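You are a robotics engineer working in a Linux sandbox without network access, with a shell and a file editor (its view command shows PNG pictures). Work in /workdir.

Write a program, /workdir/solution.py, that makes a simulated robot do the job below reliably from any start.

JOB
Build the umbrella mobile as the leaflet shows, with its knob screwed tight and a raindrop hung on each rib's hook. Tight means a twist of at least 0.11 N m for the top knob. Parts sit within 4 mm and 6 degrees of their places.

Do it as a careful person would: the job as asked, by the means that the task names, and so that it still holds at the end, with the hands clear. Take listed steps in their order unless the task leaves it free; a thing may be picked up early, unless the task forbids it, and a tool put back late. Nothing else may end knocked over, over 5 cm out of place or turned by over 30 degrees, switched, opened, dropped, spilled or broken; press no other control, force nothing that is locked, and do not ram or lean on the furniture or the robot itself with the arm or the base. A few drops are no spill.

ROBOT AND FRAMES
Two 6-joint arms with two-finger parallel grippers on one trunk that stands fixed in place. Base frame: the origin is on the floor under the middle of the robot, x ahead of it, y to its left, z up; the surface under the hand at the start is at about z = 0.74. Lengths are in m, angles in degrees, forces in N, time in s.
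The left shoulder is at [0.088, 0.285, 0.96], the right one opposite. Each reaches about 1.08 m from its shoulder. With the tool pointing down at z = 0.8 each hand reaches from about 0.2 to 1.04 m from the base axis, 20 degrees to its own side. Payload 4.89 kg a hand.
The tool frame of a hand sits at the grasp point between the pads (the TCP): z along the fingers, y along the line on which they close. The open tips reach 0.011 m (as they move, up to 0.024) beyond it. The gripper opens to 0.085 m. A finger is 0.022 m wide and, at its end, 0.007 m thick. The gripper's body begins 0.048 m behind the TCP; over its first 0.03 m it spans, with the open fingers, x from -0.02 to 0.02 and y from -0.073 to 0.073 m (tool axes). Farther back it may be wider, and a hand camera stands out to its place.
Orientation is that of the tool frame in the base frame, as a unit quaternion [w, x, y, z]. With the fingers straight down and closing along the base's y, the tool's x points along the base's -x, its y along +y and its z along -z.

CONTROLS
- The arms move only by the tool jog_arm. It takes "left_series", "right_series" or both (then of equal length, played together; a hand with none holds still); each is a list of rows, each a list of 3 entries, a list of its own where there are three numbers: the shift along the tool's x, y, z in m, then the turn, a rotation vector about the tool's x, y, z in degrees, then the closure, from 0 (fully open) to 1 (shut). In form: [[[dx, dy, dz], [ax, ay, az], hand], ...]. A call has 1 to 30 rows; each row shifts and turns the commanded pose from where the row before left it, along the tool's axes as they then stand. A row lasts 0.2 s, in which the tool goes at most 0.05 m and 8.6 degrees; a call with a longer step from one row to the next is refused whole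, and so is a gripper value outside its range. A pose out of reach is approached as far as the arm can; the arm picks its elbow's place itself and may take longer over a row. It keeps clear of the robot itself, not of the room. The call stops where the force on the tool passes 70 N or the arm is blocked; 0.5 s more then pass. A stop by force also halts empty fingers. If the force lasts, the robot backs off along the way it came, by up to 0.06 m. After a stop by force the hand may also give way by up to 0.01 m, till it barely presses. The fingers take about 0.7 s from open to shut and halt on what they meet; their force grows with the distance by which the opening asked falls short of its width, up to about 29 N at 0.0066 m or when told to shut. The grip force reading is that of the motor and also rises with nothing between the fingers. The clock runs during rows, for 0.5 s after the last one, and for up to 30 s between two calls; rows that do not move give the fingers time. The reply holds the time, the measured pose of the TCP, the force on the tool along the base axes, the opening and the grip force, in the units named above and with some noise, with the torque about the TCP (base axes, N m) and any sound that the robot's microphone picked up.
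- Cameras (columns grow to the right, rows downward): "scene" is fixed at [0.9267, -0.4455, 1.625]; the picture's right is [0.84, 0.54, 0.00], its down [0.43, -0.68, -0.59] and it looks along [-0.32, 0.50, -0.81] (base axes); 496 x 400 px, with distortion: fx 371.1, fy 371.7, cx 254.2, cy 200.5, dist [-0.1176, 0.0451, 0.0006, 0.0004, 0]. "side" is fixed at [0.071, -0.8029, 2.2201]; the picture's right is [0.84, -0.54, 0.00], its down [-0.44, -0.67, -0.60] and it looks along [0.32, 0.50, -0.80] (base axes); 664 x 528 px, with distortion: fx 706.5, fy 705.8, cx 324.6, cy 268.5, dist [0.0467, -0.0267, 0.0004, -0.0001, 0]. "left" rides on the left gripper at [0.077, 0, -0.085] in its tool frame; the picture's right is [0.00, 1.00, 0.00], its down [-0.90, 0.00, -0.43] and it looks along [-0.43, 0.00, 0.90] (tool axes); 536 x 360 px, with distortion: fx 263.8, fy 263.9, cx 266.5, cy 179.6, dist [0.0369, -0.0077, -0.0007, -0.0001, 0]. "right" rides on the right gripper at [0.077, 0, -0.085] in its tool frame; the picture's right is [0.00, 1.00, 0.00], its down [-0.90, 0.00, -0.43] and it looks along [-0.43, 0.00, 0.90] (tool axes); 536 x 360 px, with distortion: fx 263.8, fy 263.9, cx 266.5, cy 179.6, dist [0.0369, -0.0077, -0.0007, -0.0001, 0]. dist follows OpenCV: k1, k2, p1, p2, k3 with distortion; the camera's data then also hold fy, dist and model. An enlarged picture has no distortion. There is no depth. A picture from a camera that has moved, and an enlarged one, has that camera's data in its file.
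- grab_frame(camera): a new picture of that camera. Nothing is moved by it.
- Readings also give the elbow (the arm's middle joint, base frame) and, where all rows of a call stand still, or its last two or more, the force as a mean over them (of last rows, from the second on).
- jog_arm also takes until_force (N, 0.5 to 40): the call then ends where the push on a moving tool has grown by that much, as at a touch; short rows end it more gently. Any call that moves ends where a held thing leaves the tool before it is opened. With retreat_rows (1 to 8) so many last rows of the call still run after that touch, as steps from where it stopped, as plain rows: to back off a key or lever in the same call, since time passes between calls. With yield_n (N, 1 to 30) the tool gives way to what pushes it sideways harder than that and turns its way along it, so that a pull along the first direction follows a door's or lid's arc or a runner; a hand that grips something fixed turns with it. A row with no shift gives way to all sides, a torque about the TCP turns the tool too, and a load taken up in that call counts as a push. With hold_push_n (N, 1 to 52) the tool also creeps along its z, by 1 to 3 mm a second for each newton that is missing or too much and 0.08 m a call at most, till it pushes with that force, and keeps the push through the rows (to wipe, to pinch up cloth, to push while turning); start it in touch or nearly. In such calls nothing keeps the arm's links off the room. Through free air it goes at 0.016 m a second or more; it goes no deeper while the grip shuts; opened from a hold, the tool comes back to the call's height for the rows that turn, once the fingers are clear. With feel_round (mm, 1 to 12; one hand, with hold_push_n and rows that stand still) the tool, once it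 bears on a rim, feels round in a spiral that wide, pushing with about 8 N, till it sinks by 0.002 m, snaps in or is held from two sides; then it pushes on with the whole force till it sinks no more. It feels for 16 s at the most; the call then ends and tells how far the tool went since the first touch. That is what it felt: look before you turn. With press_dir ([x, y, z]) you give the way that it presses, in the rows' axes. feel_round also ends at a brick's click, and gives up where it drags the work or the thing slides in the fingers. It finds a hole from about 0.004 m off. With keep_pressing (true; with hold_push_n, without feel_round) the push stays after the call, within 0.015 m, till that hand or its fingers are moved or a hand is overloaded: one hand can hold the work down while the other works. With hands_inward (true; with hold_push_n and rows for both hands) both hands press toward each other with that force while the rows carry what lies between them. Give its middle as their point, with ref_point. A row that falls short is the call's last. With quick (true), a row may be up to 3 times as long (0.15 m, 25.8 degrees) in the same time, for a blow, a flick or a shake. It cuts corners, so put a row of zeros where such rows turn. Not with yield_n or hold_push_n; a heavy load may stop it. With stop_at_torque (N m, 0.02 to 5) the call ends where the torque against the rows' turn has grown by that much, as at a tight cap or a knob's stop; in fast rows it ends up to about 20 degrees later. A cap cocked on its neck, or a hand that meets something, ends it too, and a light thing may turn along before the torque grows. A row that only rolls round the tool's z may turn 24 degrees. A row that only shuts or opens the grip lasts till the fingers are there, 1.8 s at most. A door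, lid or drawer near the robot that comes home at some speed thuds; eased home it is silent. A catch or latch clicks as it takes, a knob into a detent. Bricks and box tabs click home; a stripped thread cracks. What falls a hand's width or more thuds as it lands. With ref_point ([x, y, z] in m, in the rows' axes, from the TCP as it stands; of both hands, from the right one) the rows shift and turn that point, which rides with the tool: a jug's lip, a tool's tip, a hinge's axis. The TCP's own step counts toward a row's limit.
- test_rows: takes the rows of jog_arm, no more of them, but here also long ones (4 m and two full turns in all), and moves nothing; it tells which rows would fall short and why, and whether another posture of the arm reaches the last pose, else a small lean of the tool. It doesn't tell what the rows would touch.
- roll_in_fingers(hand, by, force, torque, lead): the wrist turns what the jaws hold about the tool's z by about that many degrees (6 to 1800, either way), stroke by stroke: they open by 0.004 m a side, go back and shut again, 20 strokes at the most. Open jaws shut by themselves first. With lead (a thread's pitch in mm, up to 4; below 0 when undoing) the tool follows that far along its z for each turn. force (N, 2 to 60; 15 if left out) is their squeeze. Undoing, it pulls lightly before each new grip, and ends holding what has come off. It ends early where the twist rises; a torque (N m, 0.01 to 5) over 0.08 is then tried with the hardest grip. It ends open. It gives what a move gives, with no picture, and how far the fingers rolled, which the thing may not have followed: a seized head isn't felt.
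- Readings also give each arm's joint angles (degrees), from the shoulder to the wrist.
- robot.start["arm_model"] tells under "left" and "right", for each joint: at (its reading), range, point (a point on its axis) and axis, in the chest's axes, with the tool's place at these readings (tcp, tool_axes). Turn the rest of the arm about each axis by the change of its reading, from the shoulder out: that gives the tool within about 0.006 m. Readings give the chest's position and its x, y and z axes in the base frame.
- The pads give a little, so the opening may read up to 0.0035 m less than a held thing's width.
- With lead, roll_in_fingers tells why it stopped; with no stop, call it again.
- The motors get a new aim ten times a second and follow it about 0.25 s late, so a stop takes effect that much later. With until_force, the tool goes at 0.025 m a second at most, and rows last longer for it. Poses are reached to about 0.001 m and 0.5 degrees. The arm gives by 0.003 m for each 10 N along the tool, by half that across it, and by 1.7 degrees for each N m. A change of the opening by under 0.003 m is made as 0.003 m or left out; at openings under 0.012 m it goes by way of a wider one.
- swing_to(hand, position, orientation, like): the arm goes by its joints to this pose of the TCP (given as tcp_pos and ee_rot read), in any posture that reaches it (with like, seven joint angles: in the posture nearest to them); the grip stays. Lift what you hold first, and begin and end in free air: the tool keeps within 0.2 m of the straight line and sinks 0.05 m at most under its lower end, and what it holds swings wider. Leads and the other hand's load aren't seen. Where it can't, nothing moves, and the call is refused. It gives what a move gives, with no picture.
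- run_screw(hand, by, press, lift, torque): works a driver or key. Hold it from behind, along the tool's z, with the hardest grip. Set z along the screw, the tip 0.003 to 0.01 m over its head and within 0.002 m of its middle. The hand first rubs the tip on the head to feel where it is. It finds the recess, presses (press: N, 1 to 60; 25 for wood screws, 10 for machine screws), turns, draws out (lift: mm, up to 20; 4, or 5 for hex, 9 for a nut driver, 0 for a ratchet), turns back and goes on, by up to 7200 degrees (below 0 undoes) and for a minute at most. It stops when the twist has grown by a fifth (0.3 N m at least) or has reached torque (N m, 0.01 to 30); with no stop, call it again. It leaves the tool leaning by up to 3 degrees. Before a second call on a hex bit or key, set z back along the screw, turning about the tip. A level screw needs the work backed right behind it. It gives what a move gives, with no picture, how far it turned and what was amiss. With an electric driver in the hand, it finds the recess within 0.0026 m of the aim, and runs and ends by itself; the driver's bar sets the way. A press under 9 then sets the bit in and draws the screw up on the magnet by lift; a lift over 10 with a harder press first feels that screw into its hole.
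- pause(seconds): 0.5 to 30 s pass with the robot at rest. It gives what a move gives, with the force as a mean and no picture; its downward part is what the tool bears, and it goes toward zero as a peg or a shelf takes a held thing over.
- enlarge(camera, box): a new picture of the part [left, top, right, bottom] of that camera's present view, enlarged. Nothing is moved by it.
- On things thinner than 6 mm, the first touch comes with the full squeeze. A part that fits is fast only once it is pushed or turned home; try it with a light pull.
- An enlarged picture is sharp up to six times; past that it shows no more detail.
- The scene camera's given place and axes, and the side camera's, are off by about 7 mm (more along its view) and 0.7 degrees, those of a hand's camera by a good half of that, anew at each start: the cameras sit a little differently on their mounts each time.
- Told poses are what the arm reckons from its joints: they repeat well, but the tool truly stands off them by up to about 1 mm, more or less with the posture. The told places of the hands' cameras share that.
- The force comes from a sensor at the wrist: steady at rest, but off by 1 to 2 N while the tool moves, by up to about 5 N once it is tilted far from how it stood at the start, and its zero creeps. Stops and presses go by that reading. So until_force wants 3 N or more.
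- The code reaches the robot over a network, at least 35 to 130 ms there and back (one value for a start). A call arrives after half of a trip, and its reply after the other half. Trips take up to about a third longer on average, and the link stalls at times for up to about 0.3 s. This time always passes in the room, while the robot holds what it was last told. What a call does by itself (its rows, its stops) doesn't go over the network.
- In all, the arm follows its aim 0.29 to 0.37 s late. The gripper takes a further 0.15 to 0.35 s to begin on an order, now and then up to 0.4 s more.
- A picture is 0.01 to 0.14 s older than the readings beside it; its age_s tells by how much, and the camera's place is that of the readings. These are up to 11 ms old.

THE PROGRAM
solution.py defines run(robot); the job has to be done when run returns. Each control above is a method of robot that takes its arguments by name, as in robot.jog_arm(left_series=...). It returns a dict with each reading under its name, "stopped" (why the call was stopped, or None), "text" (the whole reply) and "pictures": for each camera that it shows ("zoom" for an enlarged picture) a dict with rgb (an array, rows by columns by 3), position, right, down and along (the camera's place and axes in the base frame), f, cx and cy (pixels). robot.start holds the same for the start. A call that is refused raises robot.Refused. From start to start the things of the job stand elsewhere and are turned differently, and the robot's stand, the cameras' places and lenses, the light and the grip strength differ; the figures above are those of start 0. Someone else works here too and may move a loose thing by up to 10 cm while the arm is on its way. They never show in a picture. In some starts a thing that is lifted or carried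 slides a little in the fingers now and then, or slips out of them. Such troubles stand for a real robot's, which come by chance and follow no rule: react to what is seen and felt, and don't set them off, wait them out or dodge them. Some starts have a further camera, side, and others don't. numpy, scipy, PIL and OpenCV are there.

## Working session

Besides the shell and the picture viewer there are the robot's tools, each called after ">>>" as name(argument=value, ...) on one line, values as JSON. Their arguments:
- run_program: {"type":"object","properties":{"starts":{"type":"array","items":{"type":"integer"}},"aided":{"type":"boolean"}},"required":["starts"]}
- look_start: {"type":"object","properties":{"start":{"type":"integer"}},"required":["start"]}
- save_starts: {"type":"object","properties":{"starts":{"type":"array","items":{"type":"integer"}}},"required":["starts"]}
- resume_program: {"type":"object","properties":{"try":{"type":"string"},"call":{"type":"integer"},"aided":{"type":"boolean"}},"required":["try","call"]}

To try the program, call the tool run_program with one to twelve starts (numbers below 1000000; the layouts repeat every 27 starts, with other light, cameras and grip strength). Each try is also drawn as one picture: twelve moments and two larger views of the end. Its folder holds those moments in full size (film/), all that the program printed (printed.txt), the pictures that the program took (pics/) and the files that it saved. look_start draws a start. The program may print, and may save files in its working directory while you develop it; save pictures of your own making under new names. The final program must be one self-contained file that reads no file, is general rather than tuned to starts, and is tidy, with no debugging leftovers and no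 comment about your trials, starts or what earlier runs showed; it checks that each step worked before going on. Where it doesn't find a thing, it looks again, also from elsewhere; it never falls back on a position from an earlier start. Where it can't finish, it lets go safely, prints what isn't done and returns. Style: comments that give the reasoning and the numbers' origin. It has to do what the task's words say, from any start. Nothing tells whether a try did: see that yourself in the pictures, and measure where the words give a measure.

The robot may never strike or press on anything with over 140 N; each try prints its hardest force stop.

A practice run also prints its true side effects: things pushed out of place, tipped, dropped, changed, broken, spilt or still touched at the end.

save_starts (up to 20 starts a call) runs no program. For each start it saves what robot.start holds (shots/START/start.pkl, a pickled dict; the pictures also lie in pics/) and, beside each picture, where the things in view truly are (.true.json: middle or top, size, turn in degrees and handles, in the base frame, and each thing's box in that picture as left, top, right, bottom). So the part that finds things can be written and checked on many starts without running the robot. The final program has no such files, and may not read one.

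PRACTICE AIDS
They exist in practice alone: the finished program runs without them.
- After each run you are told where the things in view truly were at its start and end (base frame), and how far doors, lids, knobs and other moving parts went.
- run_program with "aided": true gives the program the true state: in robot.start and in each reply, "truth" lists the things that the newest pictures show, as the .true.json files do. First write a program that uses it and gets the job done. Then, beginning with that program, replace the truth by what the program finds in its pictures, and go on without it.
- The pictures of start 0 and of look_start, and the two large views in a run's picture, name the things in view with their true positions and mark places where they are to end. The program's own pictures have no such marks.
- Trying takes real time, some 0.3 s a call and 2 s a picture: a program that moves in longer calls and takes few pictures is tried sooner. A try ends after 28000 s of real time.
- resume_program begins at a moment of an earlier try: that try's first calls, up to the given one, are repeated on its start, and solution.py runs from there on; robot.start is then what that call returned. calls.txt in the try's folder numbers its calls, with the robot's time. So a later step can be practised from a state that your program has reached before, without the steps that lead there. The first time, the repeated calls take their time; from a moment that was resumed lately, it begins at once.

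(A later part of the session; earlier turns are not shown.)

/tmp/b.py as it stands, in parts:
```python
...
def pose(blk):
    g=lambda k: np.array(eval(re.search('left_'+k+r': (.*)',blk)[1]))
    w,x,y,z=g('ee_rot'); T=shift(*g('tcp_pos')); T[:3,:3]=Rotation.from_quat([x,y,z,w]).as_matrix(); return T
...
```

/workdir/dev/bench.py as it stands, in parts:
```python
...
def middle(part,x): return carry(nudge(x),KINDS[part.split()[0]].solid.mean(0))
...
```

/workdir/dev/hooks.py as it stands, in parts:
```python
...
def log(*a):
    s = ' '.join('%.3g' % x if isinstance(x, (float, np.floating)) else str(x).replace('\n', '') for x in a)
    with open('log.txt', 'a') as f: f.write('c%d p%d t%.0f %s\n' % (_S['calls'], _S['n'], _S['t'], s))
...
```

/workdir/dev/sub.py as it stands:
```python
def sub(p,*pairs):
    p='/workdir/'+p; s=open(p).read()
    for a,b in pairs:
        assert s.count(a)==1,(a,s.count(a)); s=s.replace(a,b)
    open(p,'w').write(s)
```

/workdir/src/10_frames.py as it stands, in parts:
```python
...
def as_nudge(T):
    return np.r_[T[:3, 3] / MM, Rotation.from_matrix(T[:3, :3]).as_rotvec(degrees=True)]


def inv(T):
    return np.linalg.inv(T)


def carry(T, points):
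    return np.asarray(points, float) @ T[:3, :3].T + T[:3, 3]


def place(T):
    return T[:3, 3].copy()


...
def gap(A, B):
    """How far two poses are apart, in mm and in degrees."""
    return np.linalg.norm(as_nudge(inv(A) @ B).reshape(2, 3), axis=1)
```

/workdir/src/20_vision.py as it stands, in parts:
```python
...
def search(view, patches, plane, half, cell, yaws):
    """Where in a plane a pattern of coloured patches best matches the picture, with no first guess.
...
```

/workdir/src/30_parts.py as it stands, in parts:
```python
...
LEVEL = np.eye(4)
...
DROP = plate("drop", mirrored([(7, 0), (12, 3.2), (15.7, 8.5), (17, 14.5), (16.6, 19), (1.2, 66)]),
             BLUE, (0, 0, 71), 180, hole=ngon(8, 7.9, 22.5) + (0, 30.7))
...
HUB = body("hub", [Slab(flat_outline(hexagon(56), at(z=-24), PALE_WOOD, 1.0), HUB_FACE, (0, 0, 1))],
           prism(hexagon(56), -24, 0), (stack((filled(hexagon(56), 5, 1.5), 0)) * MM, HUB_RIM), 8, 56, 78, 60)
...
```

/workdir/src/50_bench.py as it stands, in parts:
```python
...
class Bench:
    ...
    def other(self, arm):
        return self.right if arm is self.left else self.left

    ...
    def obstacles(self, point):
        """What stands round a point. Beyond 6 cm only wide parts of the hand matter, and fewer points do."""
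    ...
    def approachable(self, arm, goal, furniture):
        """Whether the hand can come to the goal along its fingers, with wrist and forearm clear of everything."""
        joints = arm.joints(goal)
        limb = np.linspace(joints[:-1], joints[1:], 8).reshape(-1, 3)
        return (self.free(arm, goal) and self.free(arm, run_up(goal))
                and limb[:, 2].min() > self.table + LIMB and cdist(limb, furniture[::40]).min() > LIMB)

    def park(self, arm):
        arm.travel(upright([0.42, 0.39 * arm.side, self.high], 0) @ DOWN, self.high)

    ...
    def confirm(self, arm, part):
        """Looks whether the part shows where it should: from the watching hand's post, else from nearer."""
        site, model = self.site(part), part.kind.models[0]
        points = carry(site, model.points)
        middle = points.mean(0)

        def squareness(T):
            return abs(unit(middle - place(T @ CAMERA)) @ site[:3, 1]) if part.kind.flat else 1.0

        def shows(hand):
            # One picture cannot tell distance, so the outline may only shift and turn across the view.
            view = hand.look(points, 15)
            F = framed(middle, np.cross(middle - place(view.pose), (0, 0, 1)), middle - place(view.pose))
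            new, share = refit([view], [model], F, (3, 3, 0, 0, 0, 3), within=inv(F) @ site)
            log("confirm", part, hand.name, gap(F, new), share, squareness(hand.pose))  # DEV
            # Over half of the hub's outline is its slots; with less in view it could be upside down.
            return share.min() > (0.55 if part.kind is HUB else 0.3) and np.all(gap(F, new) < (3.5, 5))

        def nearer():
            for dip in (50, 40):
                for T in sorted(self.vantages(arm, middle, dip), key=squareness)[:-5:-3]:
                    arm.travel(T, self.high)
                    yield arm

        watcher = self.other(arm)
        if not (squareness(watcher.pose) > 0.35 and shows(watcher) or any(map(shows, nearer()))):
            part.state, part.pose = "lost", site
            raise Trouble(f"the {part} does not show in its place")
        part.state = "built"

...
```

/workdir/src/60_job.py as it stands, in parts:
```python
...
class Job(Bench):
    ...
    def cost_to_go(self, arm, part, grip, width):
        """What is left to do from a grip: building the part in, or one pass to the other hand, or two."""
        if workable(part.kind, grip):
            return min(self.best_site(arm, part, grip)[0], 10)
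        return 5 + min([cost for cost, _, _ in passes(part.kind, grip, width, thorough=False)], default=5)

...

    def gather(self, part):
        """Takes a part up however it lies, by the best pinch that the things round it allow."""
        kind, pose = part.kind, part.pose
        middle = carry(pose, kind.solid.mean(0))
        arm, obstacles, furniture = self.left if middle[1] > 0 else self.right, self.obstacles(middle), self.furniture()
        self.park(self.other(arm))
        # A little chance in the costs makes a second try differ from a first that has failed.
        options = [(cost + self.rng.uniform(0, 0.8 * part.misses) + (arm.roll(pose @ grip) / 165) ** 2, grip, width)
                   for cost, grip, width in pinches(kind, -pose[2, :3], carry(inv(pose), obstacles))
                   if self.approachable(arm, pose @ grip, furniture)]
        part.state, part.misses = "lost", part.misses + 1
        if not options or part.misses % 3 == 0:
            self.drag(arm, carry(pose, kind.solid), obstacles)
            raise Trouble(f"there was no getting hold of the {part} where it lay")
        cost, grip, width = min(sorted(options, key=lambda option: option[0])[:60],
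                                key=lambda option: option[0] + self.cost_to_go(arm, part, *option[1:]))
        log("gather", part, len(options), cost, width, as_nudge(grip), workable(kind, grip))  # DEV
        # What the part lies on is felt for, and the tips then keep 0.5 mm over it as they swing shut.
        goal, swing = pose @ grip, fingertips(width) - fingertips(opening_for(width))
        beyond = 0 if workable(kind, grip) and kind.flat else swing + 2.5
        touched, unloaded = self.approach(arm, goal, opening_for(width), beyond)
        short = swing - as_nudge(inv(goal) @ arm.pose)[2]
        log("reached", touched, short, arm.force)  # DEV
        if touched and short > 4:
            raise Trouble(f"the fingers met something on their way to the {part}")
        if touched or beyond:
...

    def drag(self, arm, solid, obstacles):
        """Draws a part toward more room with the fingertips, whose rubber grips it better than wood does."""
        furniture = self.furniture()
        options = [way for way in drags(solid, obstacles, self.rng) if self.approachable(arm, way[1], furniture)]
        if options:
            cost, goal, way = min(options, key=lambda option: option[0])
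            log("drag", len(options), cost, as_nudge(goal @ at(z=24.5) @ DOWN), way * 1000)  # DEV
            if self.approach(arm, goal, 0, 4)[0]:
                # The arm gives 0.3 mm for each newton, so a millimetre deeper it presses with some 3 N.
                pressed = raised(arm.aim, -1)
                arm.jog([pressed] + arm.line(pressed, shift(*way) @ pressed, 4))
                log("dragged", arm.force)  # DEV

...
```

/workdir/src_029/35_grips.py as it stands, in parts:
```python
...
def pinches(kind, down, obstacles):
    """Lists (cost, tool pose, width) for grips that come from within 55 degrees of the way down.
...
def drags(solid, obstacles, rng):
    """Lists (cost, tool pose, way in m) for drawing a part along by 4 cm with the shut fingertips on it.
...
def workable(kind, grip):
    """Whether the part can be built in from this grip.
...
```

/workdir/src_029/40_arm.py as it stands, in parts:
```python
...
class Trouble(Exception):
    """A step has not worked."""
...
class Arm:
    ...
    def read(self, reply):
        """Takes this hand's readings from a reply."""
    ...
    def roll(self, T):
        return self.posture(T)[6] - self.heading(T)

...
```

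```bash
cd /workdir && sed -n 331,640p src/60_job.py
```

```text
    def put_down(self, arm, lean=LEVEL):
        """Lays what the hand holds on the emptiest piece of the table, to be sought and gripped anew."""
        self.park(self.other(arm))
        furniture, part = self.furniture(), arm.load
        # The table is sure to be there as far as the things on it reach toward the robot, and a little farther.
        spots = np.mgrid[-0.03:0.25:0.02, -0.05:0.46:0.02].reshape(2, -1).T * (1, arm.side) + (furniture[:, 0].min(), 0)
        # 12 cm of room are enough; beyond that, a place away from the table's edges is better.
        space = np.minimum(cdist(spots, furniture[::20, :2]).min(1), 0.12) + 0.1 * (spots[:, 0] - np.abs(spots[:, 1]))
        held = DOWN @ lean
        lowest = carry(held, np.r_[carry(part.pose, part.kind.solid), [(0, 0, fingertips(0) * MM)]])[:, 2].min()
        hand = gripper_points(arm.width)[::10]
        for spot in spots[np.argsort(-space)]:
            goals = [upright([*spot, self.table - lowest], yaw) @ held for yaw in range(0, 360, 30)]
            goals = [T for T in goals if self.approachable(arm, T, furniture)]
            if goals:
                break
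        else:
            raise Trouble(f"there is no room to lay down the {part}")
        goal = max(goals, key=lambda T: cdist(carry(T, hand), furniture[::20]).min() - abs(arm.roll(T)) / 10000)
        log("put down", place(goal) * 1000, as_nudge(lean)[3:], space.max())  # DEV
        arm.travel(raised(goal, 45), self.high)
        arm.feel(raised(goal, -10), 4, 1.5)
        arm.move(raised(arm.aim, 1.5))
        arm.let_go("lost")
        arm.set_fingers(min(arm.width + 20, 85))
        arm.withdraw(self.high)

    def find_bore(self, arm):
        """The way, in the tool's axes, that the bore of the knob in the fingers faces.

        It is sought from four sides between the pads, as a dark spot in a ring of the knob's
        colour. Where it shows from none, a pad covers it.
        """
        watcher, middle = self.other(arm), shift(*carry(arm.load.pose, KNOB.solid.mean(0)))
        point = np.array([0.5, 0.08 * arm.side, self.high + 0.08])
        # The bore's mouth is rounded, and its dark part begins 9 mm from the knob's middle.
        frames = Rotation.random(3000, random_state=self.rng).as_matrix()
        ways, marks = frames[:, :, 2], stack((ngon(4, 1.8), 9), (ngon(12, 6), 9)) * MM @ frames.transpose(0, 2, 1)
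        darkness = np.zeros(len(ways))
        for hand, yaw, pitch in ((arm, 0, 0), (watcher, -90, 45), (watcher, 90, 20), (watcher, 90, -65)):
            arm.travel(upright(point, -yaw * arm.side) @ DOWN @ turn(y=pitch) @ inv(middle), self.high)
            watcher.travel(sighting(point, 0.28, 90 * arm.side, 5), self.high)
            view = hand.look(point[None], 25)
            T, _ = refit([view], [BALL], arm.pose @ middle, (2, 2, 2, 0, 0, 0), (6, 4))
            colours = view.under(view.rgb, carry(T, marks))
            light, facing = tint(colours)[..., 2], ways @ unit(carry(inv(T), place(view.pose))) > 0.5
            ringed = GREEN.member(colours[:, 4:]).mean(1) > 0.8
            here = (light[:, 4:].min(1) - light[:, :4].mean(1)) * facing * ringed
            log("bore?", hand.name, yaw, pitch, _, unit(carry(inv(T), place(view.pose))), here.max(), ways[here.argmax()])  # DEV
            darkness = np.maximum(darkness, here)
        self.park(arm)
        # The bore shows darker by a quarter or more than all that is round it; nothing else on the knob does.
        spot = (darkness > max(0.6 * darkness.max(), 0.25)) & (ways @ ways[darkness.argmax()] > 0.9)
        return unit(ways[spot].mean(0)) if spot.any() else np.array([0.0, 1.0, 0.0])

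    def right_knob(self, arm, knob):
        """Makes sure that a gathered knob is held bore downward; else sets it down nearer to upright.

        It is too small for two hands at once. Let go within 25 degrees of upright, it rocks back on its underside.
        """
        way, middle = self.find_bore(arm), KNOB.solid.mean(0)
        log("bore", way, -knob.pose[:3, 2])  # DEV
        if workable(KNOB, inv(knob.pose)) and -knob.pose[:3, 2] @ way > np.cos(np.radians(16)):
            knob.play = (4, 0, 4, 0, 1, 0)
            return
        knob.pose = framed(carry(knob.pose, middle), np.cross(way, self.rng.normal(size=3)), -way) @ shift(*-middle)
        # The hand may lean by 45 degrees before its camera nears the table, and sideways by 25 before a finger does.
        pitch, roll = np.degrees([np.arctan2(way[0], way[2]), np.arcsin(way[1])]) * (abs(way[1]) < 0.9)
        self.put_down(arm, turn(x=np.clip(roll, -25, 25)) @ turn(y=-np.clip(pitch, -45, 45)))
        log("left", knob.pose[:3, 2])  # DEV
        if knob.pose[2, 2] > np.cos(np.radians(25)):
            knob.pose = upright(carry(knob.pose, middle) - middle, 0)
        raise Trouble("the knob was not held bore downward")

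    # -- Building it in ---------------------------------------------------------

    def seat(self, arm, part, site):
        """Lowers the part by feel till it is home. Where it meets the rim, it tries round about."""
        kind, goal = part.kind, site @ inv(part.pose)
        # The openings are bevelled and about 1.7 mm wider than what goes in, so steps of 1.1 mm find them.
        ring = [(x, y, 0, 0, 0, 0) for x, y in ((1.1, 0), (-1.1, 0), (0, 1.1), (0, -1.1))]
        tries = [np.zeros(6)] + ring
        if part.jams:
            tries += [(0, 0, 0, 0, 0, a) for a in (8, -8, 16, -16, 23, -23, 30) if kind in (MAST, HUB)]
            tries += [(x, y, 0, 0, 0, 0) for x, y in ngon(8, 2.2)]
        # The knob comes to rest on the first turn of the thread, about 5 mm short of its seat.
        home, height = 7 if kind is KNOB else min(kind.depth, 18) / 3, kind.depth + 18
        for offset in tries:
            aim = site @ nudge(offset) @ inv(part.pose)
            arm.trim(raised(aim, height), place(part.pose))
            for force in (6, 12):
                touched = arm.feel(at_height(arm.aim, goal[2, 3] - 9 * MM), force)
                short = (arm.pose[2, 3] - goal[2, 3]) / MM
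                log("felt", part, force, offset, touched, as_nudge(inv(goal) @ arm.pose)[:3] * (1, 1, -1), arm.force)  # DEV
                if not 2.2 < short < kind.depth / 2 or kind is KNOB:
                    break
            if not touched or short > kind.depth + 5:
                break
            if short < home:
                return
            height = min(short + 8, kind.depth + 3)
            arm.move(raised(arm.aim, height - short))
        self.jammed(arm, part)

    def jammed(self, arm, part):
        """Ends the step. The part may sit in the fingers otherwise than it seems, so now and then it is gripped anew."""
        part.jams += 1
        if part.jams % 3 == 0:
            arm.withdraw(self.high)
            self.put_down(arm)
        raise Trouble(f"the {part} did not go home")

    def insert(self, arm, part):
        """Measures where the part is to go, just before it goes there, and seats it."""
        kind, grip = part.kind, inv(part.pose)
        site = self.best_site(arm, part, grip)[1]
        if part.frame == "top" and kind is not HUB:
            self.sight_top(arm)
            arm.move(at_height(self.where["top"] @ site @ grip, self.high))
        else:
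            over = raised(self.where["base"] @ site @ grip, kind.depth + 36)
            self.bring(arm, over)
            arm.move(over)
            self.follow(arm, "base")
        site = self.where[part.frame] @ site
        self.seat(arm, part, site)
        # The knob stays in the fingers for turning if they are in line with its axis.
        if kind is not KNOB or np.any(np.abs(as_nudge(inv(DOWN) @ grip)[:2]) > 2) or grip[2, 2] > -0.997:
            arm.let_go("placed")
            arm.set_fingers(kind.width + 10)
            arm.withdraw(self.high)

    def hang(self, arm, part):
        """Threads the drop's hole over the hook's lip from outside, and sets it down on the hook."""
        grip = inv(part.pose)
        site = self.best_site(arm, part, grip)[1]
        rib = self.site(part) @ inv(ON_HOOK)
        out = rib[:3, 0] * 22 * MM
        arm.travel(shift(*out) @ raised(self.where["top"] @ site @ grip, 75), self.high)
        arm.feel(raised(arm.aim, -68), 4, 5)
        # The mast leans anew with every drop. From this near, the rib's size in one picture tells its distance too.
        new, share = refit([arm.look(carry(rib, RIB.solid))], RIB.models, rib, (2, 2, 2, 0.5, 2, 3))
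        log("rib", as_nudge(inv(rib) @ new), share.ravel())  # DEV
        if share.min() < 0.35:
            self.moved(arm, "base")
        goal = shift(*place(new @ at(*HOOK)) - place(rib @ at(*HOOK))) @ self.where["top"] @ site @ grip
        # Lifted by 7 mm, the hole clears the lip by 3 mm all round. Where the two meet, it tries round about.
        for aside, up in [(0, 0), *ngon(6, 2.5, 90)]:
            aim = shift(*rib[:3, 1] * aside * MM) @ raised(goal, 7 + up)
            arm.trim(shift(*out) @ aim)
            arm.exit = [1.3 * out]
            if not arm.feel(aim, 3):
                break
            log("hook met", aside, up)  # DEV
        else:
            self.jammed(arm, part)
        arm.exit = None
        arm.move(raised(aim, -6.2), stride=3)
        arm.let_go("placed")
        arm.set_fingers(10)
        arm.withdraw(self.high)

    def tighten(self, arm, knob):
        """Screws the knob down till the twist is reached, then sets the mast straight again."""
        if arm.load:
            arm.let_go("placed")
        else:
            self.watch(self.other(arm))
            arm.set_fingers(opening_for(KNOB.width), now=False)
            arm.travel(at_height(upright(place(self.site(knob)), 0) @ DOWN @ at(-77), self.high), self.high)
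            self.sight_top(arm)
            goal = min((self.site(knob) @ at(z=4) @ grip for grip in KNOB.grips if grip[2, 2] < -0.999),
                       key=lambda T: abs(arm.roll(T)))
            arm.move(at_height(goal, self.high))
            arm.trim(raised(goal, 35))
            if arm.feel(goal, 5):
                raise Trouble("the fingers met something over the knob")
        # The thread's pitch is 1 mm, and a call makes about three turns of the six that are needed.
        for _ in range(5):
            reply = self.robot.roll_in_fingers(hand=arm.name, by=1800, force=20, torque=TIGHT, lead=1.0)
            arm.read(reply)
            arm.aim, arm.closure = arm.pose, 1 - arm.width / 85
            log("rolled", reply["text"][-100:], (arm.pose[2, 3] - self.site(knob)[2, 3]) / MM)  # DEV
            if reply["stopped"]:
                break
        if "torque asked for" not in (reply["stopped"] or ""):
            knob.state, knob.pose = "loose", raised(self.site(knob), 5)
            raise Trouble(f"the knob has not come tight ({reply['stopped'] or 'it keeps turning'})")
        # Tightening turns the mast through the play of its socket. Turning it back takes next to no
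        # twist; the move ends at under half of the knob's, so that the knob cannot come loose.
        for again in (True, True, False):
            self.sight_top(arm)
            off = np.abs(as_nudge(inv(self.where["base"]) @ self.where["top"])[3:])
            if not again or np.all(off < (0.4, 0.4, 1.2)):
                break
            back = self.where["base"] @ inv(self.where["top"])
            arm.set_fingers(0)
            arm.jog(arm.line(arm.aim, back @ arm.aim, 0.5), stop_at_torque=0.4 * TIGHT)
            arm.set_fingers(opening_for(KNOB.width))
        arm.withdraw(self.high)

    def mount(self, part):
        """Takes a part from whatever state it is in to being built in and seen there."""
        if part.state == "lost":
            self.locate(part)
        if part.state == "stored":
            self.pick(part)
        elif part.state == "loose":
            self.gather(part)
            if part.kind is KNOB:
                self.right_knob(self.left if self.left.load else self.right, part)
        arm = self.right if part.holder == "tray" else self.left
        if part.state == "held":
            for _ in range(4):
                arm = self.left if self.left.load else self.right
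                self.inspect(arm, part)
                if workable(part.kind, inv(part.pose)) and self.best_site(arm, part, inv(part.pose))[0] < 100:
                    break
                if part.kind is KNOB:
                    self.put_down(arm)
                    raise Trouble("the knob has slid in the fingers")
                self.hand_over(arm, part)
            else:
                raise Trouble(f"the {part} is still not held the right way up")
            if part.kind is DROP:
                self.hang(arm, part)
            else:
                self.insert(arm, part)
        if part.state != "built":
            self.watch(self.other(arm))
            if part.kind is KNOB:
                self.tighten(arm, part)
            self.confirm(arm, part)

    def persist(self, step, *parts, patience=TRIES):
        """Runs a step, and after any trouble backs both hands off and runs it again.

        Once the patience has run out, a part that is astray is left for later.
        """
        self.attempt = 0
        while self.attempt < TRIES:
            try:
                for arm in self.arms:
                    arm.withdraw(self.high)
                if self.attempt >= patience and parts[0].state == "lost":
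                    return None
                return step(*parts)
            except (Trouble, self.robot.Refused) as trouble:
                print(f"Trouble: {trouble}.")
                log("TROUBLE", trouble)  # DEV
                self.attempt += 4 if isinstance(trouble, Unseen) else 1
        raise Trouble("one step has failed again and again")

    def build(self):
        """Goes through the leaflet's steps in their order."""
        if not self.where:  # DEV
            self.persist(self.survey)  # DEV
        #F self.persist(self.survey)
        # A part that has fallen among its fellows is easier to see and to get at once they are gone.
        for group in [list(group) for _, group in groupby(self.parts, lambda part: part.kind.name)]:
            for patience in (3, TRIES):
                for part in group:
                    if part.state != "built":
                        checkpoint(self, part)  # DEV
                        self.persist(self.mount, part, patience=patience)
        # What the knob does not clamp could have been knocked since, so it is looked at once more.
        for part in self.built(DROP) + self.built(DUCK) + self.built(SPLASH):
            part.state = "placed"
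            checkpoint(self, part)  # DEV
            self.persist(self.mount, part)

    def finish(self):
        """Lays down whatever is still held and takes both hands away."""
        for arm in self.arms:
            if arm.load:
                self.put_down(arm)
        for arm in self.arms:
            self.park(arm)


def run(robot):
    """Builds the mobile as far as it can be built, takes the hands away and says what is left."""
    job = Job(robot)
    restore(job)  # DEV
    for step in (job.build, lambda: job.persist(job.finish)):
        try:
            step()
        except Trouble as trouble:
            print(f"Giving up: {trouble}.")
    missing = [str(part) for part in job.parts if part.state != "built"]
    print("Not built in: " + ", ".join(missing) if missing else "The mobile is built and its knob is tight.")
```

```bash
cd /workdir && cat dev/hold.py && cat dev/hooks.py && cat dev/chaos.py && cat dev/mk.sh && cat build.py
```

```text
# dev/hold.py: pinch and drag options, now, for all parts that were seen and then not got hold of
exec(open('/workdir/dev/tools.py').read())
import re
from multiprocessing import Pool
QUIET=True; cv2.setNumThreads(1); C=[]
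for f in sorted(glob.glob('/workdir/runs/02[1-9]_*/log.txt')+glob.glob('/workdir/runs/03*_*/log.txt')):
    run=f.split('/')[-2].replace('_start',':'); last=None; seen=[]
    for l in open(f):
        m=re.search(r'p(\d+) t\d+ find rack 0.7',l)
        if m: rack=int(m.group(1))
        m=re.match(r'c\d+ p(\d+) t\d+ closer ([a-z]+(?: \d)?) \[(.*?)\] (\S+) \[(.*)\]',l)
        if m and float(m.group(4))>.3: last=(run,int(m.group(1)),m.group(2),np.array(m.group(5).split(),float),rack)
        if 'no getting hold' in l and last:
            if all(p!=last[2] or np.linalg.norm(x[:3]-last[3][:3])>8 for p,x in seen): C.append(last); seen.append(last[2:4])
def one(c):
    run,n,name,x,rack=c; j=q(run,n).job; j.find_leaflet(q(run,rack),np.array([.7,.2,j.table])); part=[p for p in j.parts if str(p)==name][0]
    pose=nudge(x); kind=part.kind; middle=carry(pose,kind.solid.mean(0)); ob=j.obstacles(middle); fu=j.furniture(); out=[]
    P_=pinches(kind,-pose[2,:3],carry(inv(pose),ob)); D=drags(carry(pose,kind.solid),ob,j.rng)
    for arm in ((j.left,j.right) if middle[1]>0 else (j.right,j.left)):
        o=j.other(arm); o.pose=upright([0.42,0.39*o.side,j.high],0)@DOWN
        out+=[(sum(j.approachable(arm,pose@g,fu) for _,g,_ in P_),sum(j.approachable(arm,g,fu) for _,g,_ in D))]
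    return '%s %d %s at %s rel base %s pinches %d drags %d; reachable near %s far %s'%(run,n,name,(middle*1000).round(),((middle-place(j.where['base']))*1000).round(),len(P_),len(D),*out)
for r in Pool(2).imap(one,[c for c in C if re.search(sys.argv[1] if len(sys.argv)>1 else '',c[0]+' '+c[2])]): print(r)


# ---- dev hooks ----
import json, pickle, traceback, time
from PIL import Image
np.set_printoptions(precision=2, suppress=True, linewidth=200)
_S = dict(n=0, calls=0, t=0.0, job=None, part=None)
def P(T): return '[%.4f %.4f %.4f yaw %.2f]' % (*place(T), yaw_of(T))
def log(*a):
    s = ' '.join('%.3g' % x if isinstance(x, (float, np.floating)) else str(x).replace('\n', '') for x in a)
    with open('log.txt', 'a') as f: f.write('c%d p%d t%.0f %s\n' % (_S['calls'], _S['n'], _S['t'], s))
class _Robot:
    def __init__(s, r):
        s._r = r; s.start = r.start; s.Refused = r.Refused
        if RESUME:
            s.start = dict(pictures={k: dict(f=1, cx=1, cy=1, rgb=np.zeros((2, 2, 3))) for k in ('left', 'right')})
            for k in ('left', 'right'): s.start.update({k + '_ee_rot': [0, 0, 1, 0], k + '_tcp_pos': [0, 0, 0], k + '_force': [0, 0, 0], k + '_grip_width': 0})
    def __getattr__(s, name):
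        f = getattr(s._r, name)
        def call(**k):
            r = f(**k); _S['calls'] += 1; _S['t'] = r.get('time', _S['t']); _S['last'] = r
            with open('replies.txt', 'a') as o: o.write('c%d %s %s\n%s\n' % (_S['calls'], name, {a: b for a, b in k.items() if 'series' not in a}, r['text']))
            if r.get('stopped') and 'until_force' not in k: log('STOPPED', name, r['stopped'])
            if 'heard' in r['text']: log('HEARD', r['text'][r['text'].index('heard'):][:60])
            return r
        return call
def _plain(o): return {k: v for k, v in vars(o).items() if k not in ('robot', 'left', 'right', 'arms', 'parts', 'load', 'rng')}
def _state(job):
    return dict(job=_plain(job), left=_plain(job.left), right=_plain(job.right), S={k: _S[k] for k in ('n', 'calls', 't')},
                counts=[(p.jams, p.misses) for p in job.parts], parts=[(p.state, p.pose, p.play) for p in job.parts], part=job.parts.index(_S['part']) if _S['part'] else None,
                loads=[job.parts.index(a.load) if a.load else None for a in job.arms])
_look = Arm.look
def look(self, *a, **k):
    v = _look(self, *a, **k); pic = _S['last']['pictures']['zoom']; _S['n'] += 1
    name = 'q%03d' % _S['n']
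    Image.fromarray(np.asarray(pic['rgb']).astype(np.uint8)).save(name + '.png')
    d = _state(_S['job']); d.update(pic={k: x for k, x in pic.items() if k != 'rgb'}, pose=v.pose, arm=self.name, truth=_S['last'].get('truth'),
                                    by=[f.name for f in traceback.extract_stack() if f.name[0] != '<'][-2])
    pickle.dump(d, open(name + '.pkl', 'wb'))
    return v
Arm.look = look
def checkpoint(job, part):
    _S['part'] = part
    pickle.dump(_state(job), open('state_%d.pkl' % _S['calls'], 'wb')); log('== checkpoint', part, part.state)
    if str(part) == STOP_AT: raise SystemExit
def _load(job, d):
    vars(job).update(d['job']); vars(job.left).update(d['left']); vars(job.right).update(d['right'])
    for p, (state, pose, play) in zip(job.parts, d['parts']): p.state, p.pose, p.play = state, pose, play
    for p, c in zip(job.parts, d.get('counts', [])): p.jams, p.misses = c
    for a, i in zip(job.arms, d['loads']): a.load = None if i is None else job.parts[i]
def restore(job):
    _S['job'] = job
    if RESUME:
        d = pickle.loads(RESUME); _load(job, d); _S.update(d['S'])
_run = run
def run(robot):
    try: _run(_Robot(robot))
    except SystemExit: pass
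    except Exception: log('CRASH', traceback.format_exc()); print(''.join(traceback.format_exc().splitlines(True)[-5:]))
    log('END cpu', time.process_time())
# ---- dev only: opens the fingers during a carry, to practise recovery ----
_C = dict(rng=None, left={}, done=set())
CH_KINDS = globals().get('CH_KINDS', None)
_jog = Arm.jog
def jog(self, poses, **options):
    part = self.load
    if part is None or options or part in _C['done'] or (CH_KINDS and part.kind.name not in CH_KINDS) or len(poses) < 4:
        return _jog(self, poses, **options)
    if _C['rng'] is None: _C['rng'] = np.random.default_rng(int(abs(_S['job'].where['base'][0, 3] * 1e3 + _S['job'].where['rack'][0, 3] * 1e5)) + CH_SEED)
    r = _C['rng']
    if part not in _C['left']:
        _C['left'][part] = int(r.integers(3, 12)) if r.random() < 0.45 else int(r.integers(12, 34))
        if r.random() > CH_P.get(part.kind.name, 1): _C['done'].add(part); return _jog(self, poses, **options)
    k = _C['left'][part]
    if k > len(poses):
        _C['left'][part] -= len(poses); return _jog(self, poses, **options)
    _C['done'].add(part)
    poses = poses[:min(k + 1, 30)]; wide = 1 - min(self.width + 10, 85) / 85
    steps = [as_nudge(inv(a) @ b) for a, b in zip([self.aim] + poses, poses)]
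    rows = [[(s[:3] * MM).tolist(), s[3:].tolist(), wide if i >= len(steps) - 4 else self.closure] for i, s in enumerate(steps)]
    self.read(self.robot.jog_arm(**{self.name + "_series": rows})); self.aim = self.pose; self.load = None; self.closure = wide
    self.jog([self.aim] * 2); self.set_fingers(0); self.load = part
    log('CHAOS', part, place(self.pose) * 1000)
    raise Trouble(f"the {self.let_go('lost')} has been dropped on purpose")
Arm.jog = jog
_persist = Job.persist
def persist(self, step, *parts, **k):
    import builtins
    global print
    print = lambda *a: None if 'on purpose' in a[0] else builtins.print(*a)
    return _persist(self, step, *parts, **k)
Job.persist = persist
#!/bin/bash
# dev/mk.sh SEED 'dict of probabilities' [build args]
cd /workdir; (echo "CH_SEED=$1; CH_P=$2"; cat dev/chaos.py) > /tmp/chaos.py; shift 2; python3 build.py extra=/tmp/chaos.py "$@"
import sys,glob
a=dict(x.split('=',1) for x in sys.argv[1:] if '=' in x)
s=''.join(open(f).read() for f in sorted(glob.glob('/workdir/src/*.py')))
if 'final' in sys.argv:
    s=''.join(l for l in s.splitlines(True) if not l.rstrip().endswith('# DEV')).replace('#F ','')
else:
    s+=open('/workdir/dev/hooks.py').read()
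    s+='RESUME = %r\nSTOP_AT = %r\n'%(open(a['resume'],'rb').read() if 'resume' in a else None,a.get('stop'))
    if 'extra' in a: s+=open(a['extra']).read()
compile(s,'solution.py','exec'); open('/workdir/solution.py','w').write(s); print(len(s.splitlines()),'lines')
```

```bash
cd /workdir && ls runs | tail -30 && grep -n "checkpoint" runs/029_start171/log.txt | tail -8 && grep -n "checkpoint" runs/029_start164/log.txt | tail -8
```

```text
024_start137
024_start138
024_start140
024_start142
024_start145
024_start146
024_start147
025_start135
026_start139
026_start142
026_start143
026_start162
027_start137
027_start138
027_start140
027_start145
027_start146
027_start147
028_start148
028_start163
028_start165
028_start168
028_start170
028_start174
029_start164
029_start166
029_start167
029_start169
029_start171
029_start172
337:c551 p121 t1261 == checkpoint rib 5 lost
410:c657 p144 t1539 == checkpoint cap stored
418:c679 p149 t1579 == checkpoint knob stored
472:c749 p171 t1907 == checkpoint drop 1 stored
480:c772 p176 t1956 == checkpoint drop 2 stored
807:c1019 p275 t2600 == checkpoint drop 3 stored
815:c1041 p280 t2641 == checkpoint drop 4 stored
824:c1066 p286 t2688 == checkpoint drop 5 stored
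334:c524 p116 t1176 == checkpoint knob stored
350:c571 p129 t1410 == checkpoint drop 1 stored
358:c595 p134 t1461 == checkpoint drop 2 stored
650:c777 p210 t1939 == checkpoint drop 3 stored
658:c801 p215 t1987 == checkpoint drop 4 stored
666:c824 p220 t2029 == checkpoint drop 5 stored
710:c875 p234 t2156 == checkpoint drop 6 stored
718:c898 p239 t2198 == checkpoint drop 2 lost
```

```bash
cd /workdir && sed -i 's|j=q(run,n).job; j.find_leaflet|j=q(run,n).job; j.find_wall(q(run,rack),np.array([.7,.2,j.table])); j.find_leaflet|' dev/hold.py && (OMP_NUM_THREADS=1 timeout 500 python3 dev/hold.py 2>&1 | tail -50); python3 build.py resume=runs/029_start171/state_1066.pkl
```

```text
021:82 166 rib 1 at [744. 292. 777.] rel base [ 83. 318.  16.] pinches 111 drags 404; reachable near (np.int64(22), np.int64(241)) far (np.int64(0), np.int64(0))
021:86 177 rib 3 at [615. 325. 798.] rel base [ 54. 367.  37.] pinches 328 drags 1208; reachable near (np.int64(224), np.int64(986)) far (np.int64(0), np.int64(0))
021:86 204 rib 3 at [697. 322. 763.] rel base [135. 364.   2.] pinches 6 drags 9; reachable near (np.int64(0), np.int64(8)) far (np.int64(0), np.int64(0))
028:165 79 rib 5 at [578. -34. 776.] rel base [ 79. -23.  14.] pinches 31 drags 62; reachable near (np.int64(0), np.int64(40)) far (np.int64(13), np.int64(14))
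028:165 88 rib 5 at [577. -36. 775.] rel base [ 78. -24.  14.] pinches 11 drags 57; reachable near (np.int64(0), np.int64(32)) far (np.int64(0), np.int64(14))
028:165 110 rib 5 at [579. -36. 776.] rel base [ 80. -24.  14.] pinches 10 drags 56; reachable near (np.int64(0), np.int64(34)) far (np.int64(0), np.int64(15))
028:165 128 rib 5 at [548. -35. 765.] rel base [ 49. -24.   3.] pinches 23 drags 9; reachable near (np.int64(0), np.int64(6)) far (np.int64(21), np.int64(2))
028:165 173 rib 5 at [549. -36. 764.] rel base [ 50. -25.   3.] pinches 23 drags 5; reachable near (np.int64(0), np.int64(5)) far (np.int64(23), np.int64(0))
029:164 144 drop 2 at [829.  43. 742.] rel base [150.  43. -19.] pinches 179 drags 217; reachable near (np.int64(152), np.int64(122)) far (np.int64(0), np.int64(0))
029:171 130 rib 5 at [692. 250. 750.] rel base [ 17. 239. -11.] pinches 251 drags 892; reachable near (np.int64(233), np.int64(776)) far (np.int64(0), np.int64(0))
2175 lines
```

>>> resume_program(try="029_start171", call=1066)

```text
start 171: the program ran to its end; ended at 2797 s after 61 calls; force stops 0; side effects: none; picture: runs/030_start171/film.png
truly, at the start (base frame, m): puddle base middle [0.668, 0.008, 0.758], turned 168.0 degrees; plywood duck middle [0.651, -0.32, 0.772], turned -85.0 degrees; plywood duck middle [0.697, -0.315, 0.772], turned -85.0 degrees; plywood splash middle [0.743, -0.311, 0.772], turned -85.0 degrees; plywood splash middle [0.789, -0.306, 0.772], turned -85.0 degrees; mobile mast middle [0.8, -0.17, 0.849], turned -85.0 degrees; slotted hub middle [0.654, -0.198, 0.772], turned -85.0 degrees; umbrella rib middle [0.528, 0.214, 0.782], turned -71.0 degrees; hanging raindrop middle [0.491, 0.323, 0.781], turned -71.0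 degrees; umbrella rib middle [0.562, 0.226, 0.782], turned -71.0 degrees; hanging raindrop middle [0.525, 0.335, 0.781], turned -71.0 degrees; umbrella rib middle [0.596, 0.238, 0.782], turned -71.0 degrees; hanging raindrop middle [0.559, 0.347, 0.781], turned -71.0 degrees; umbrella rib middle [0.63, 0.25, 0.782], turned -71.0 degrees; hanging raindrop middle [0.593, 0.358, 0.781], turned -71.0 degrees; umbrella rib middle [0.664, 0.261, 0.782], turned -71.0 degrees
truly, at the end (base frame, m): puddle base middle [0.668, 0.008, 0.758], turned 168.0 degrees; plywood duck middle [0.639, 0.062, 0.774], turned 168.0 degrees; plywood duck middle [0.731, 0.042, 0.774], turned 168.0 degrees; plywood splash middle [0.617, -0.011, 0.774], turned -12.0 degrees; plywood splash middle [0.719, -0.033, 0.774], turned 168.0 degrees; mobile mast middle [0.675, 0.011, 0.853], turned -72.0 degrees; slotted hub middle [0.675, 0.011, 0.89], turned -71.0 degrees; umbrella rib middle [0.614, 0.023, 0.904], turned 169.0 degrees; hanging raindrop middle [0.574, 0.032, 0.876], turned -102.0 degrees; umbrella rib middle [0.735, -0.001, 0.906], turned -11.0 degrees; hanging raindrop middle [0.778, -0.009, 0.878], turned -102.0 degrees; umbrella rib middle [0.634, -0.036, 0.904], turned -131.0 degrees; hanging raindrop middle [0.608, -0.067, 0.875], turned -42.0 degrees; umbrella rib middle [0.715, 0.057, 0.906], turned 49.0 degrees; hanging raindrop middle [0.743, 0.089, 0.878], turned -42.0 degrees; umbrella rib middle [0.695, -0.048, 0.904], turned -71.0 degrees
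The mobile is built and its knob is tight.
```

View /workdir/runs/030_start171/film.png

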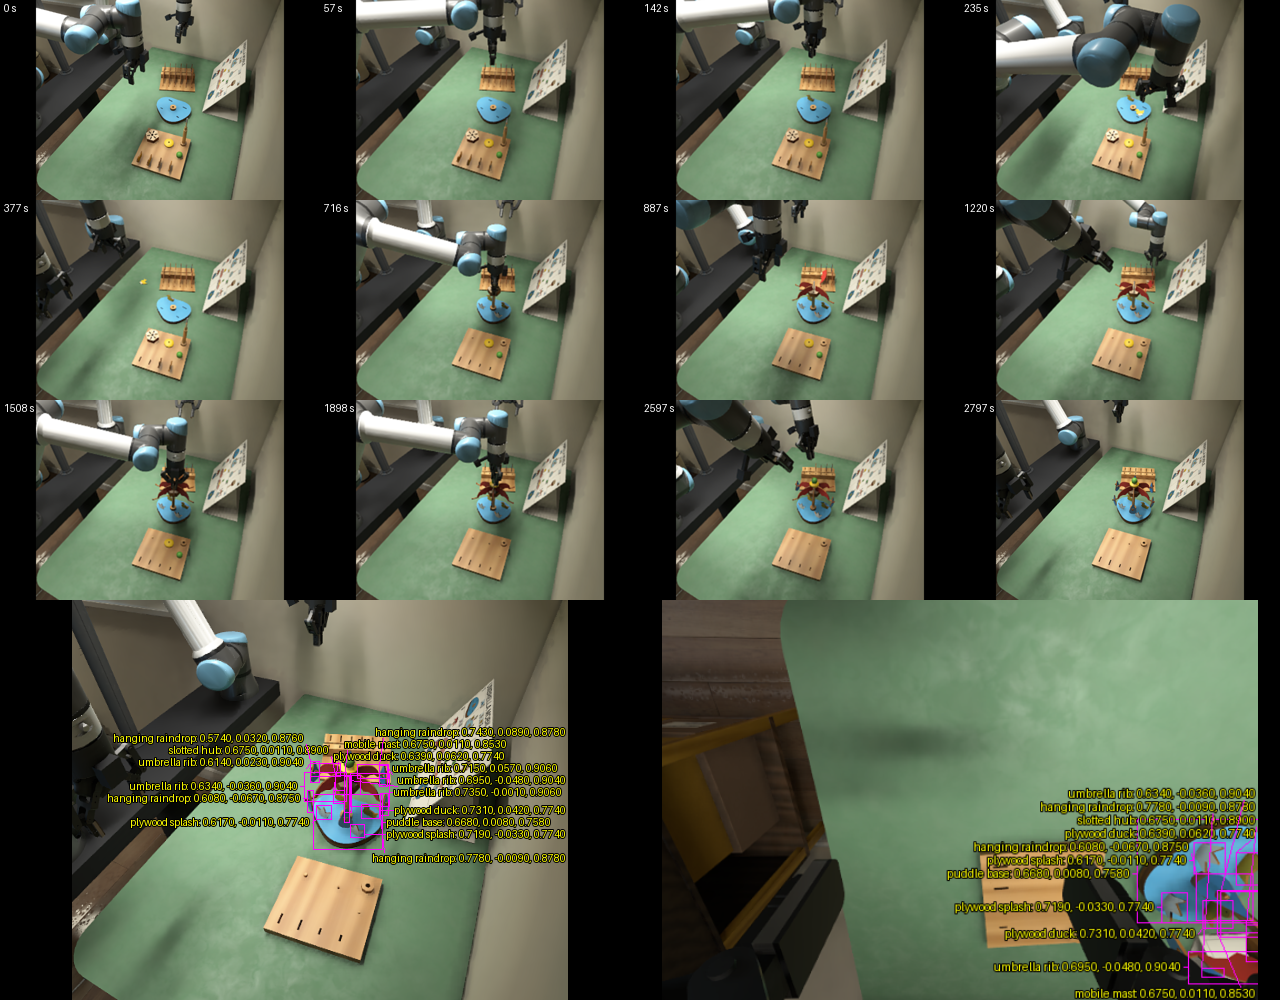

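```bash
cd /workdir && cat runs/030_start171/log.txt
```

```text
c1066 p286 t2688 == checkpoint drop 5 stored
c1068 p287 t2692 follow rack [-0.14  0.16  0.17  0.    0.    0.01] [[0.39]]
c1072 p287 t2700 gripped drop 5 3.9 4 [-0.2   0.47  0.42]
c1073 p287 t2702 lifted 0.11
c1076 p288 t2708 pad [ 0.03 -0.   -0.31 -0.    0.    0.  ] [[0.14]]
c1076 p288 t2708 inspect drop 5 [ 0.56  0.    1.67  0.   -0.41  0.  ] [0.69]
c1079 p289 t2715 rib [-0.57 -0.21  0.3   0.24 -0.19  0.99] [0.82]
c1086 p290 t2727 confirm drop 5 right [3.41 0.07] [[0.83]] 0.468
c1086 p290 t2727 == checkpoint drop 6 stored
c1088 p291 t2733 follow rack [ 0.05  0.09  0.13  0.    0.   -0.06] [[0.55]]
c1092 p291 t2740 gripped drop 6 3.9 4 [-0.91  0.18  0.57]
c1093 p291 t2742 lifted 0.53
c1096 p292 t2748 pad [-0.08  0.   -0.14  0.    0.    0.  ] [[0.22]]
c1096 p292 t2748 inspect drop 6 [ 1.05  0.   14.96  0.   -0.3  -0.  ] [0.7]
c1099 p293 t2756 rib [-0.18 -0.05  0.16 -0.69 -0.57  0.83] [0.85]
c1108 p294 t2769 confirm drop 6 right [1.17 0.5 ] [[0.47]] 0.732
c1108 p294 t2769 == checkpoint drop 1 placed
c1110 p295 t2773 confirm drop 1 left [0.31 0.41] [[0.87]] 0.644
c1110 p295 t2773 == checkpoint drop 2 placed
c1112 p296 t2776 confirm drop 2 left [3.8  0.37] [[0.7]] 0.644
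c1114 p297 t2779 confirm drop 2 left [2.83 1.  ] [[0.74]] 0.541
c1114 p297 t2779 == checkpoint drop 3 placed
c1115 p298 t2779 confirm drop 3 right [2.78 0.98] [[0.92]] 0.434
c1115 p298 t2779 == checkpoint drop 4 placed
c1116 p299 t2779 confirm drop 4 right [3.61 1.13] [[0.52]] 0.712
c1118 p300 t2784 confirm drop 4 left [2.54 0.66] [[0.67]] 0.631
c1118 p300 t2784 == checkpoint drop 5 placed
c1119 p301 t2784 confirm drop 5 right [3.34 0.39] [[0.88]] 0.468
c1119 p301 t2784 == checkpoint drop 6 placed
c1120 p302 t2784 confirm drop 6 right [1.09 0.57] [[0.48]] 0.732
c1120 p302 t2784 == checkpoint duck 1 placed
c1122 p303 t2788 confirm duck 1 left [0.67 1.25] [[0.35]] 0.531
c1122 p303 t2788 == checkpoint duck 2 placed
c1123 p304 t2788 confirm duck 2 left [0.8  0.45] [[0.75]] 0.508
c1123 p304 t2788 == checkpoint splash 1 placed
c1124 p305 t2788 confirm splash 1 left [0.62 0.25] [[0.57]] 0.625
c1124 p305 t2788 == checkpoint splash 2 placed
c1125 p306 t2788 confirm splash 2 left [0.77 0.05] [[0.75]] 0.6
c1127 p306 t2797 END cpu 4.17
```

```bash
cd /workdir && python3 - <<'E'
import re,glob,numpy as np,collections
D=collections.defaultdict(list); fails=[]
for f in sorted(glob.glob('runs/02[2-9]_*/log.txt')+glob.glob('runs/03*_*/log.txt')):
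    for l in open(f):
        m=re.search(r'confirm (\w+)(?: \d)? (\w+) \[(.*?)\] \[\[(.*?)\]\] (\S+)',l)
        if m:
            g=np.array(m.group(3).split(),float); s=float(m.group(4))
            if s>0.3: D[m.group(1)].append(g)
        if 'does not show in its place' in l: fails.append((f,l.strip()))
for k,v in D.items():
    v=np.array(v); print(k,len(v),np.percentile(v[:,0],[50,90,97,100]).round(2),np.percentile(v[:,1],[50,90,97,100]).round(2),(v[:,0]>3.5).sum(),(v[:,1]>5).sum())
for f in fails: print(*f)
E
```

```text
duck 82 [0.74 1.18 1.46 1.53] [0.24 0.45 0.59 1.25] 0 0
splash 82 [0.66 0.95 1.13 1.52] [0.13 0.45 0.58 0.97] 0 0
mast 23 [0.87 1.11 1.28 1.43] [0.19 0.39 0.43 0.44] 0 0
hub 23 [0.73 1.   1.1  1.28] [0.13 0.36 0.42 0.43] 0 0
rib 100 [1.62 2.44 3.12 3.25] [2.12 3.59 4.02 4.34] 0 0
cap 15 [0.73 1.27 1.69 1.97] [0.34 0.9  0.95 0.99] 0 0
knob 15 [1.16 1.5  1.53 1.54] [0.32 0.6  0.67 0.69] 0 0
drop 173 [1.96 3.25 3.52 3.8 ] [0.43 1.08 1.29 1.5 ] 6 0
```

```bash
cd /workdir && cp -r src src_030 && python3 - <<'E'
exec(open('/workdir/dev/sub.py').read())
sub('src/50_bench.py',
("""            # Over half of the hub's outline is its slots; with less in view it could be upside down.
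            return share.min() > (0.55 if part.kind is HUB else 0.3) and np.all(gap(F, new) < (3.5, 5))
""","""            # Over half of the hub's outline is its slots; with less in view it could be upside down.
            return share.min() > (0.55 if part.kind is HUB else 0.3) and np.all(gap(F, new) < (leeway, 5))
"""),
("""        middle = points.mean(0)

        def squareness(T):""","""        middle = points.mean(0)
        # The mast leans anew with every drop, which takes the hooks along by a few millimetres.
        leeway = 5.0 if part.kind is DROP else 3.5

        def squareness(T):"""))
sub('src/60_job.py',
("""        arm, obstacles, furniture = self.left if middle[1] > 0 else self.right, self.obstacles(middle), self.furniture()
        self.park(self.other(arm))
        # A little chance in the costs makes a second try differ from a first that has failed.
        options = [(cost + self.rng.uniform(0, 0.8 * part.misses) + (arm.roll(pose @ grip) / 165) ** 2, grip, width)
                   for cost, grip, width in pinches(kind, -pose[2, :3], carry(inv(pose), obstacles))
                   if self.approachable(arm, pose @ grip, furniture)]
        part.state, part.misses = "lost", part.misses + 1
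        if not options or part.misses % 3 == 0:
            self.drag(arm, carry(pose, kind.solid), obstacles)
            raise Trouble(f"there was no getting hold of the {part} where it lay")
        cost, grip, width = min(sorted(options, key=lambda option: option[0])[:60],
                                key=lambda option: option[0] + self.cost_to_go(arm, part, *option[1:]))
        log("gather", part, len(options), cost, width, as_nudge(grip), workable(kind, grip))  # DEV
""","""        obstacles = self.obstacles(middle)
        arm, options = self.hand_for(pinches(kind, -pose[2, :3], carry(inv(pose), obstacles)), middle, pose)
        # A little chance in the costs makes a second try differ from a first that has failed.
        options = [(cost + self.rng.uniform(0, 0.8 * part.misses) + (arm.roll(pose @ grip) / 165) ** 2, grip, width)
                   for cost, grip, width in options]
        part.state, part.misses = "lost", part.misses + 1
        if not options or part.misses % 3 == 0:
            self.drag(carry(pose, kind.solid), obstacles)
            raise Trouble(f"there was no getting hold of the {part} where it lay")
        cost, grip, width = min(sorted(options, key=lambda option: option[0])[:60],
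                                key=lambda option: option[0] + self.cost_to_go(arm, part, *option[1:]))
        log("gather", part, arm.name, len(options), cost, width, as_nudge(grip), workable(kind, grip))  # DEV
"""),
("""    def gather(self, part):
""","""    def hand_for(self, options, point, frame=LEVEL):
        \"\"\"The hand on the point's side, or the other if it can come to none of the options; and those left to it.

        Each option has a tool pose, in the given frame, in its second place.
        \"\"\"
        furniture = self.furniture()
        for arm in self.arms if point[1] > 0 else self.arms[::-1]:
            self.park(self.other(arm))
            left = [option for option in options if self.approachable(arm, frame @ option[1], furniture)]
            if left or not options:
                break
        return arm, left

    def gather(self, part):
"""),
("""    def drag(self, arm, solid, obstacles):""","""    def drag(self, solid, obstacles):"""),
("""        furniture = self.furniture()
        options = [way for way in drags(solid, obstacles, self.rng) if self.approachable(arm, way[1], furniture)]
""","""        arm, options = self.hand_for(drags(solid, obstacles, self.rng), solid.mean(0))
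"""))
E
sed -i 's/            left = \[option for option in options if self.approachable/            within = [option for option in options if self.approachable/; s/            if left or not options:/            if within or not options:/; s/        return arm, left$/        return arm, within/' src/60_job.py
grep -n "def hand_for" -A14 src/60_job.py; ls runs/028_start165/state*; grep -n "checkpoint\|TROUBLE\|CHAOS" runs/028_start165/log.txt | sed -n 1,50p
```

```text
178:    def hand_for(self, options, point, frame=LEVEL):
179-        """The hand on the point's side, or the other if it can come to none of the options; and those left to it.
180-
181-        Each option has a tool pose, in the given frame, in its second place.
182-        """
183-        furniture = self.furniture()
184-        for arm in self.arms if point[1] > 0 else self.arms[::-1]:
185-            self.park(self.other(arm))
186-            within = [option for option in options if self.approachable(arm, frame @ option[1], furniture)]
187-            if within or not options:
188-                break
189-        return arm, within
190-
191-    def gather(self, part):
192-        """Takes a part up however it lies, by the best pinch that the things round it allow."""
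runs/028_start165/state_110.pkl
runs/028_start165/state_134.pkl
runs/028_start165/state_155.pkl
runs/028_start165/state_177.pkl
runs/028_start165/state_201.pkl
runs/028_start165/state_221.pkl
runs/028_start165/state_241.pkl
runs/028_start165/state_260.pkl
runs/028_start165/state_281.pkl
runs/028_start165/state_348.pkl
runs/028_start165/state_369.pkl
runs/028_start165/state_66.pkl
runs/028_start165/state_88.pkl
5:c22 p8 t47 TROUBLE the base was not where it had been
15:c66 p25 t146 == checkpoint duck 1 stored
26:c88 p29 t194 == checkpoint duck 2 stored
37:c110 p33 t237 == checkpoint splash 1 stored
48:c134 p37 t284 == checkpoint splash 2 stored
59:c155 p41 t327 == checkpoint mast stored
67:c177 p46 t365 == checkpoint hub stored
75:c201 p51 t412 == checkpoint rib 1 stored
84:c221 p55 t452 == checkpoint rib 2 stored
93:c241 p59 t492 == checkpoint rib 3 stored
102:c260 p63 t528 == checkpoint rib 4 stored
111:c281 p67 t568 == checkpoint rib 5 stored
119:c295 p70 t594 CHAOS rib 5 [ 547.5   -9.7 1074.6]
120:c295 p70 t594 TROUBLE the rib 5 has been dropped on purpose
153:c319 p79 t664 TROUBLE there was no getting hold of the rib 5 where it lay
187:c346 p88 t750 TROUBLE there was no getting hold of the rib 5 where it lay
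188:c348 p88 t756 == checkpoint rib 6 stored
197:c369 p92 t804 == checkpoint rib 5 lost
231:c393 p101 t875 TROUBLE there was no getting hold of the rib 5 where it lay
264:c420 p110 t948 TROUBLE there was no getting hold of the rib 5 where it lay
300:c449 p119 t1032 TROUBLE the rib 5 has slipped out of the fingers
333:c476 p128 t1111 TROUBLE there was no getting hold of the rib 5 where it lay
371:c503 p137 t1190 TROUBLE there was no getting hold of the rib 5 where it lay
413:c531 p146 t1277 TROUBLE there was no getting hold of the rib 5 where it lay
446:c558 p155 t1360 TROUBLE there was no getting hold of the rib 5 where it lay
480:c586 p164 t1445 TROUBLE there was no getting hold of the rib 5 where it lay
518:c614 p173 t1530 TROUBLE there was no getting hold of the rib 5 where it lay
551:c642 p182 t1616 TROUBLE there was no getting hold of the rib 5 where it lay
585:c666 p191 t1683 TROUBLE there was no getting hold of the rib 5 where it lay
631:c695 p203 t1772 TROUBLE there was no getting hold of the rib 5 where it lay
```

```bash
cd /workdir && python3 build.py resume=runs/028_start165/state_369.pkl stop="cap"
```

```text
2188 lines
```

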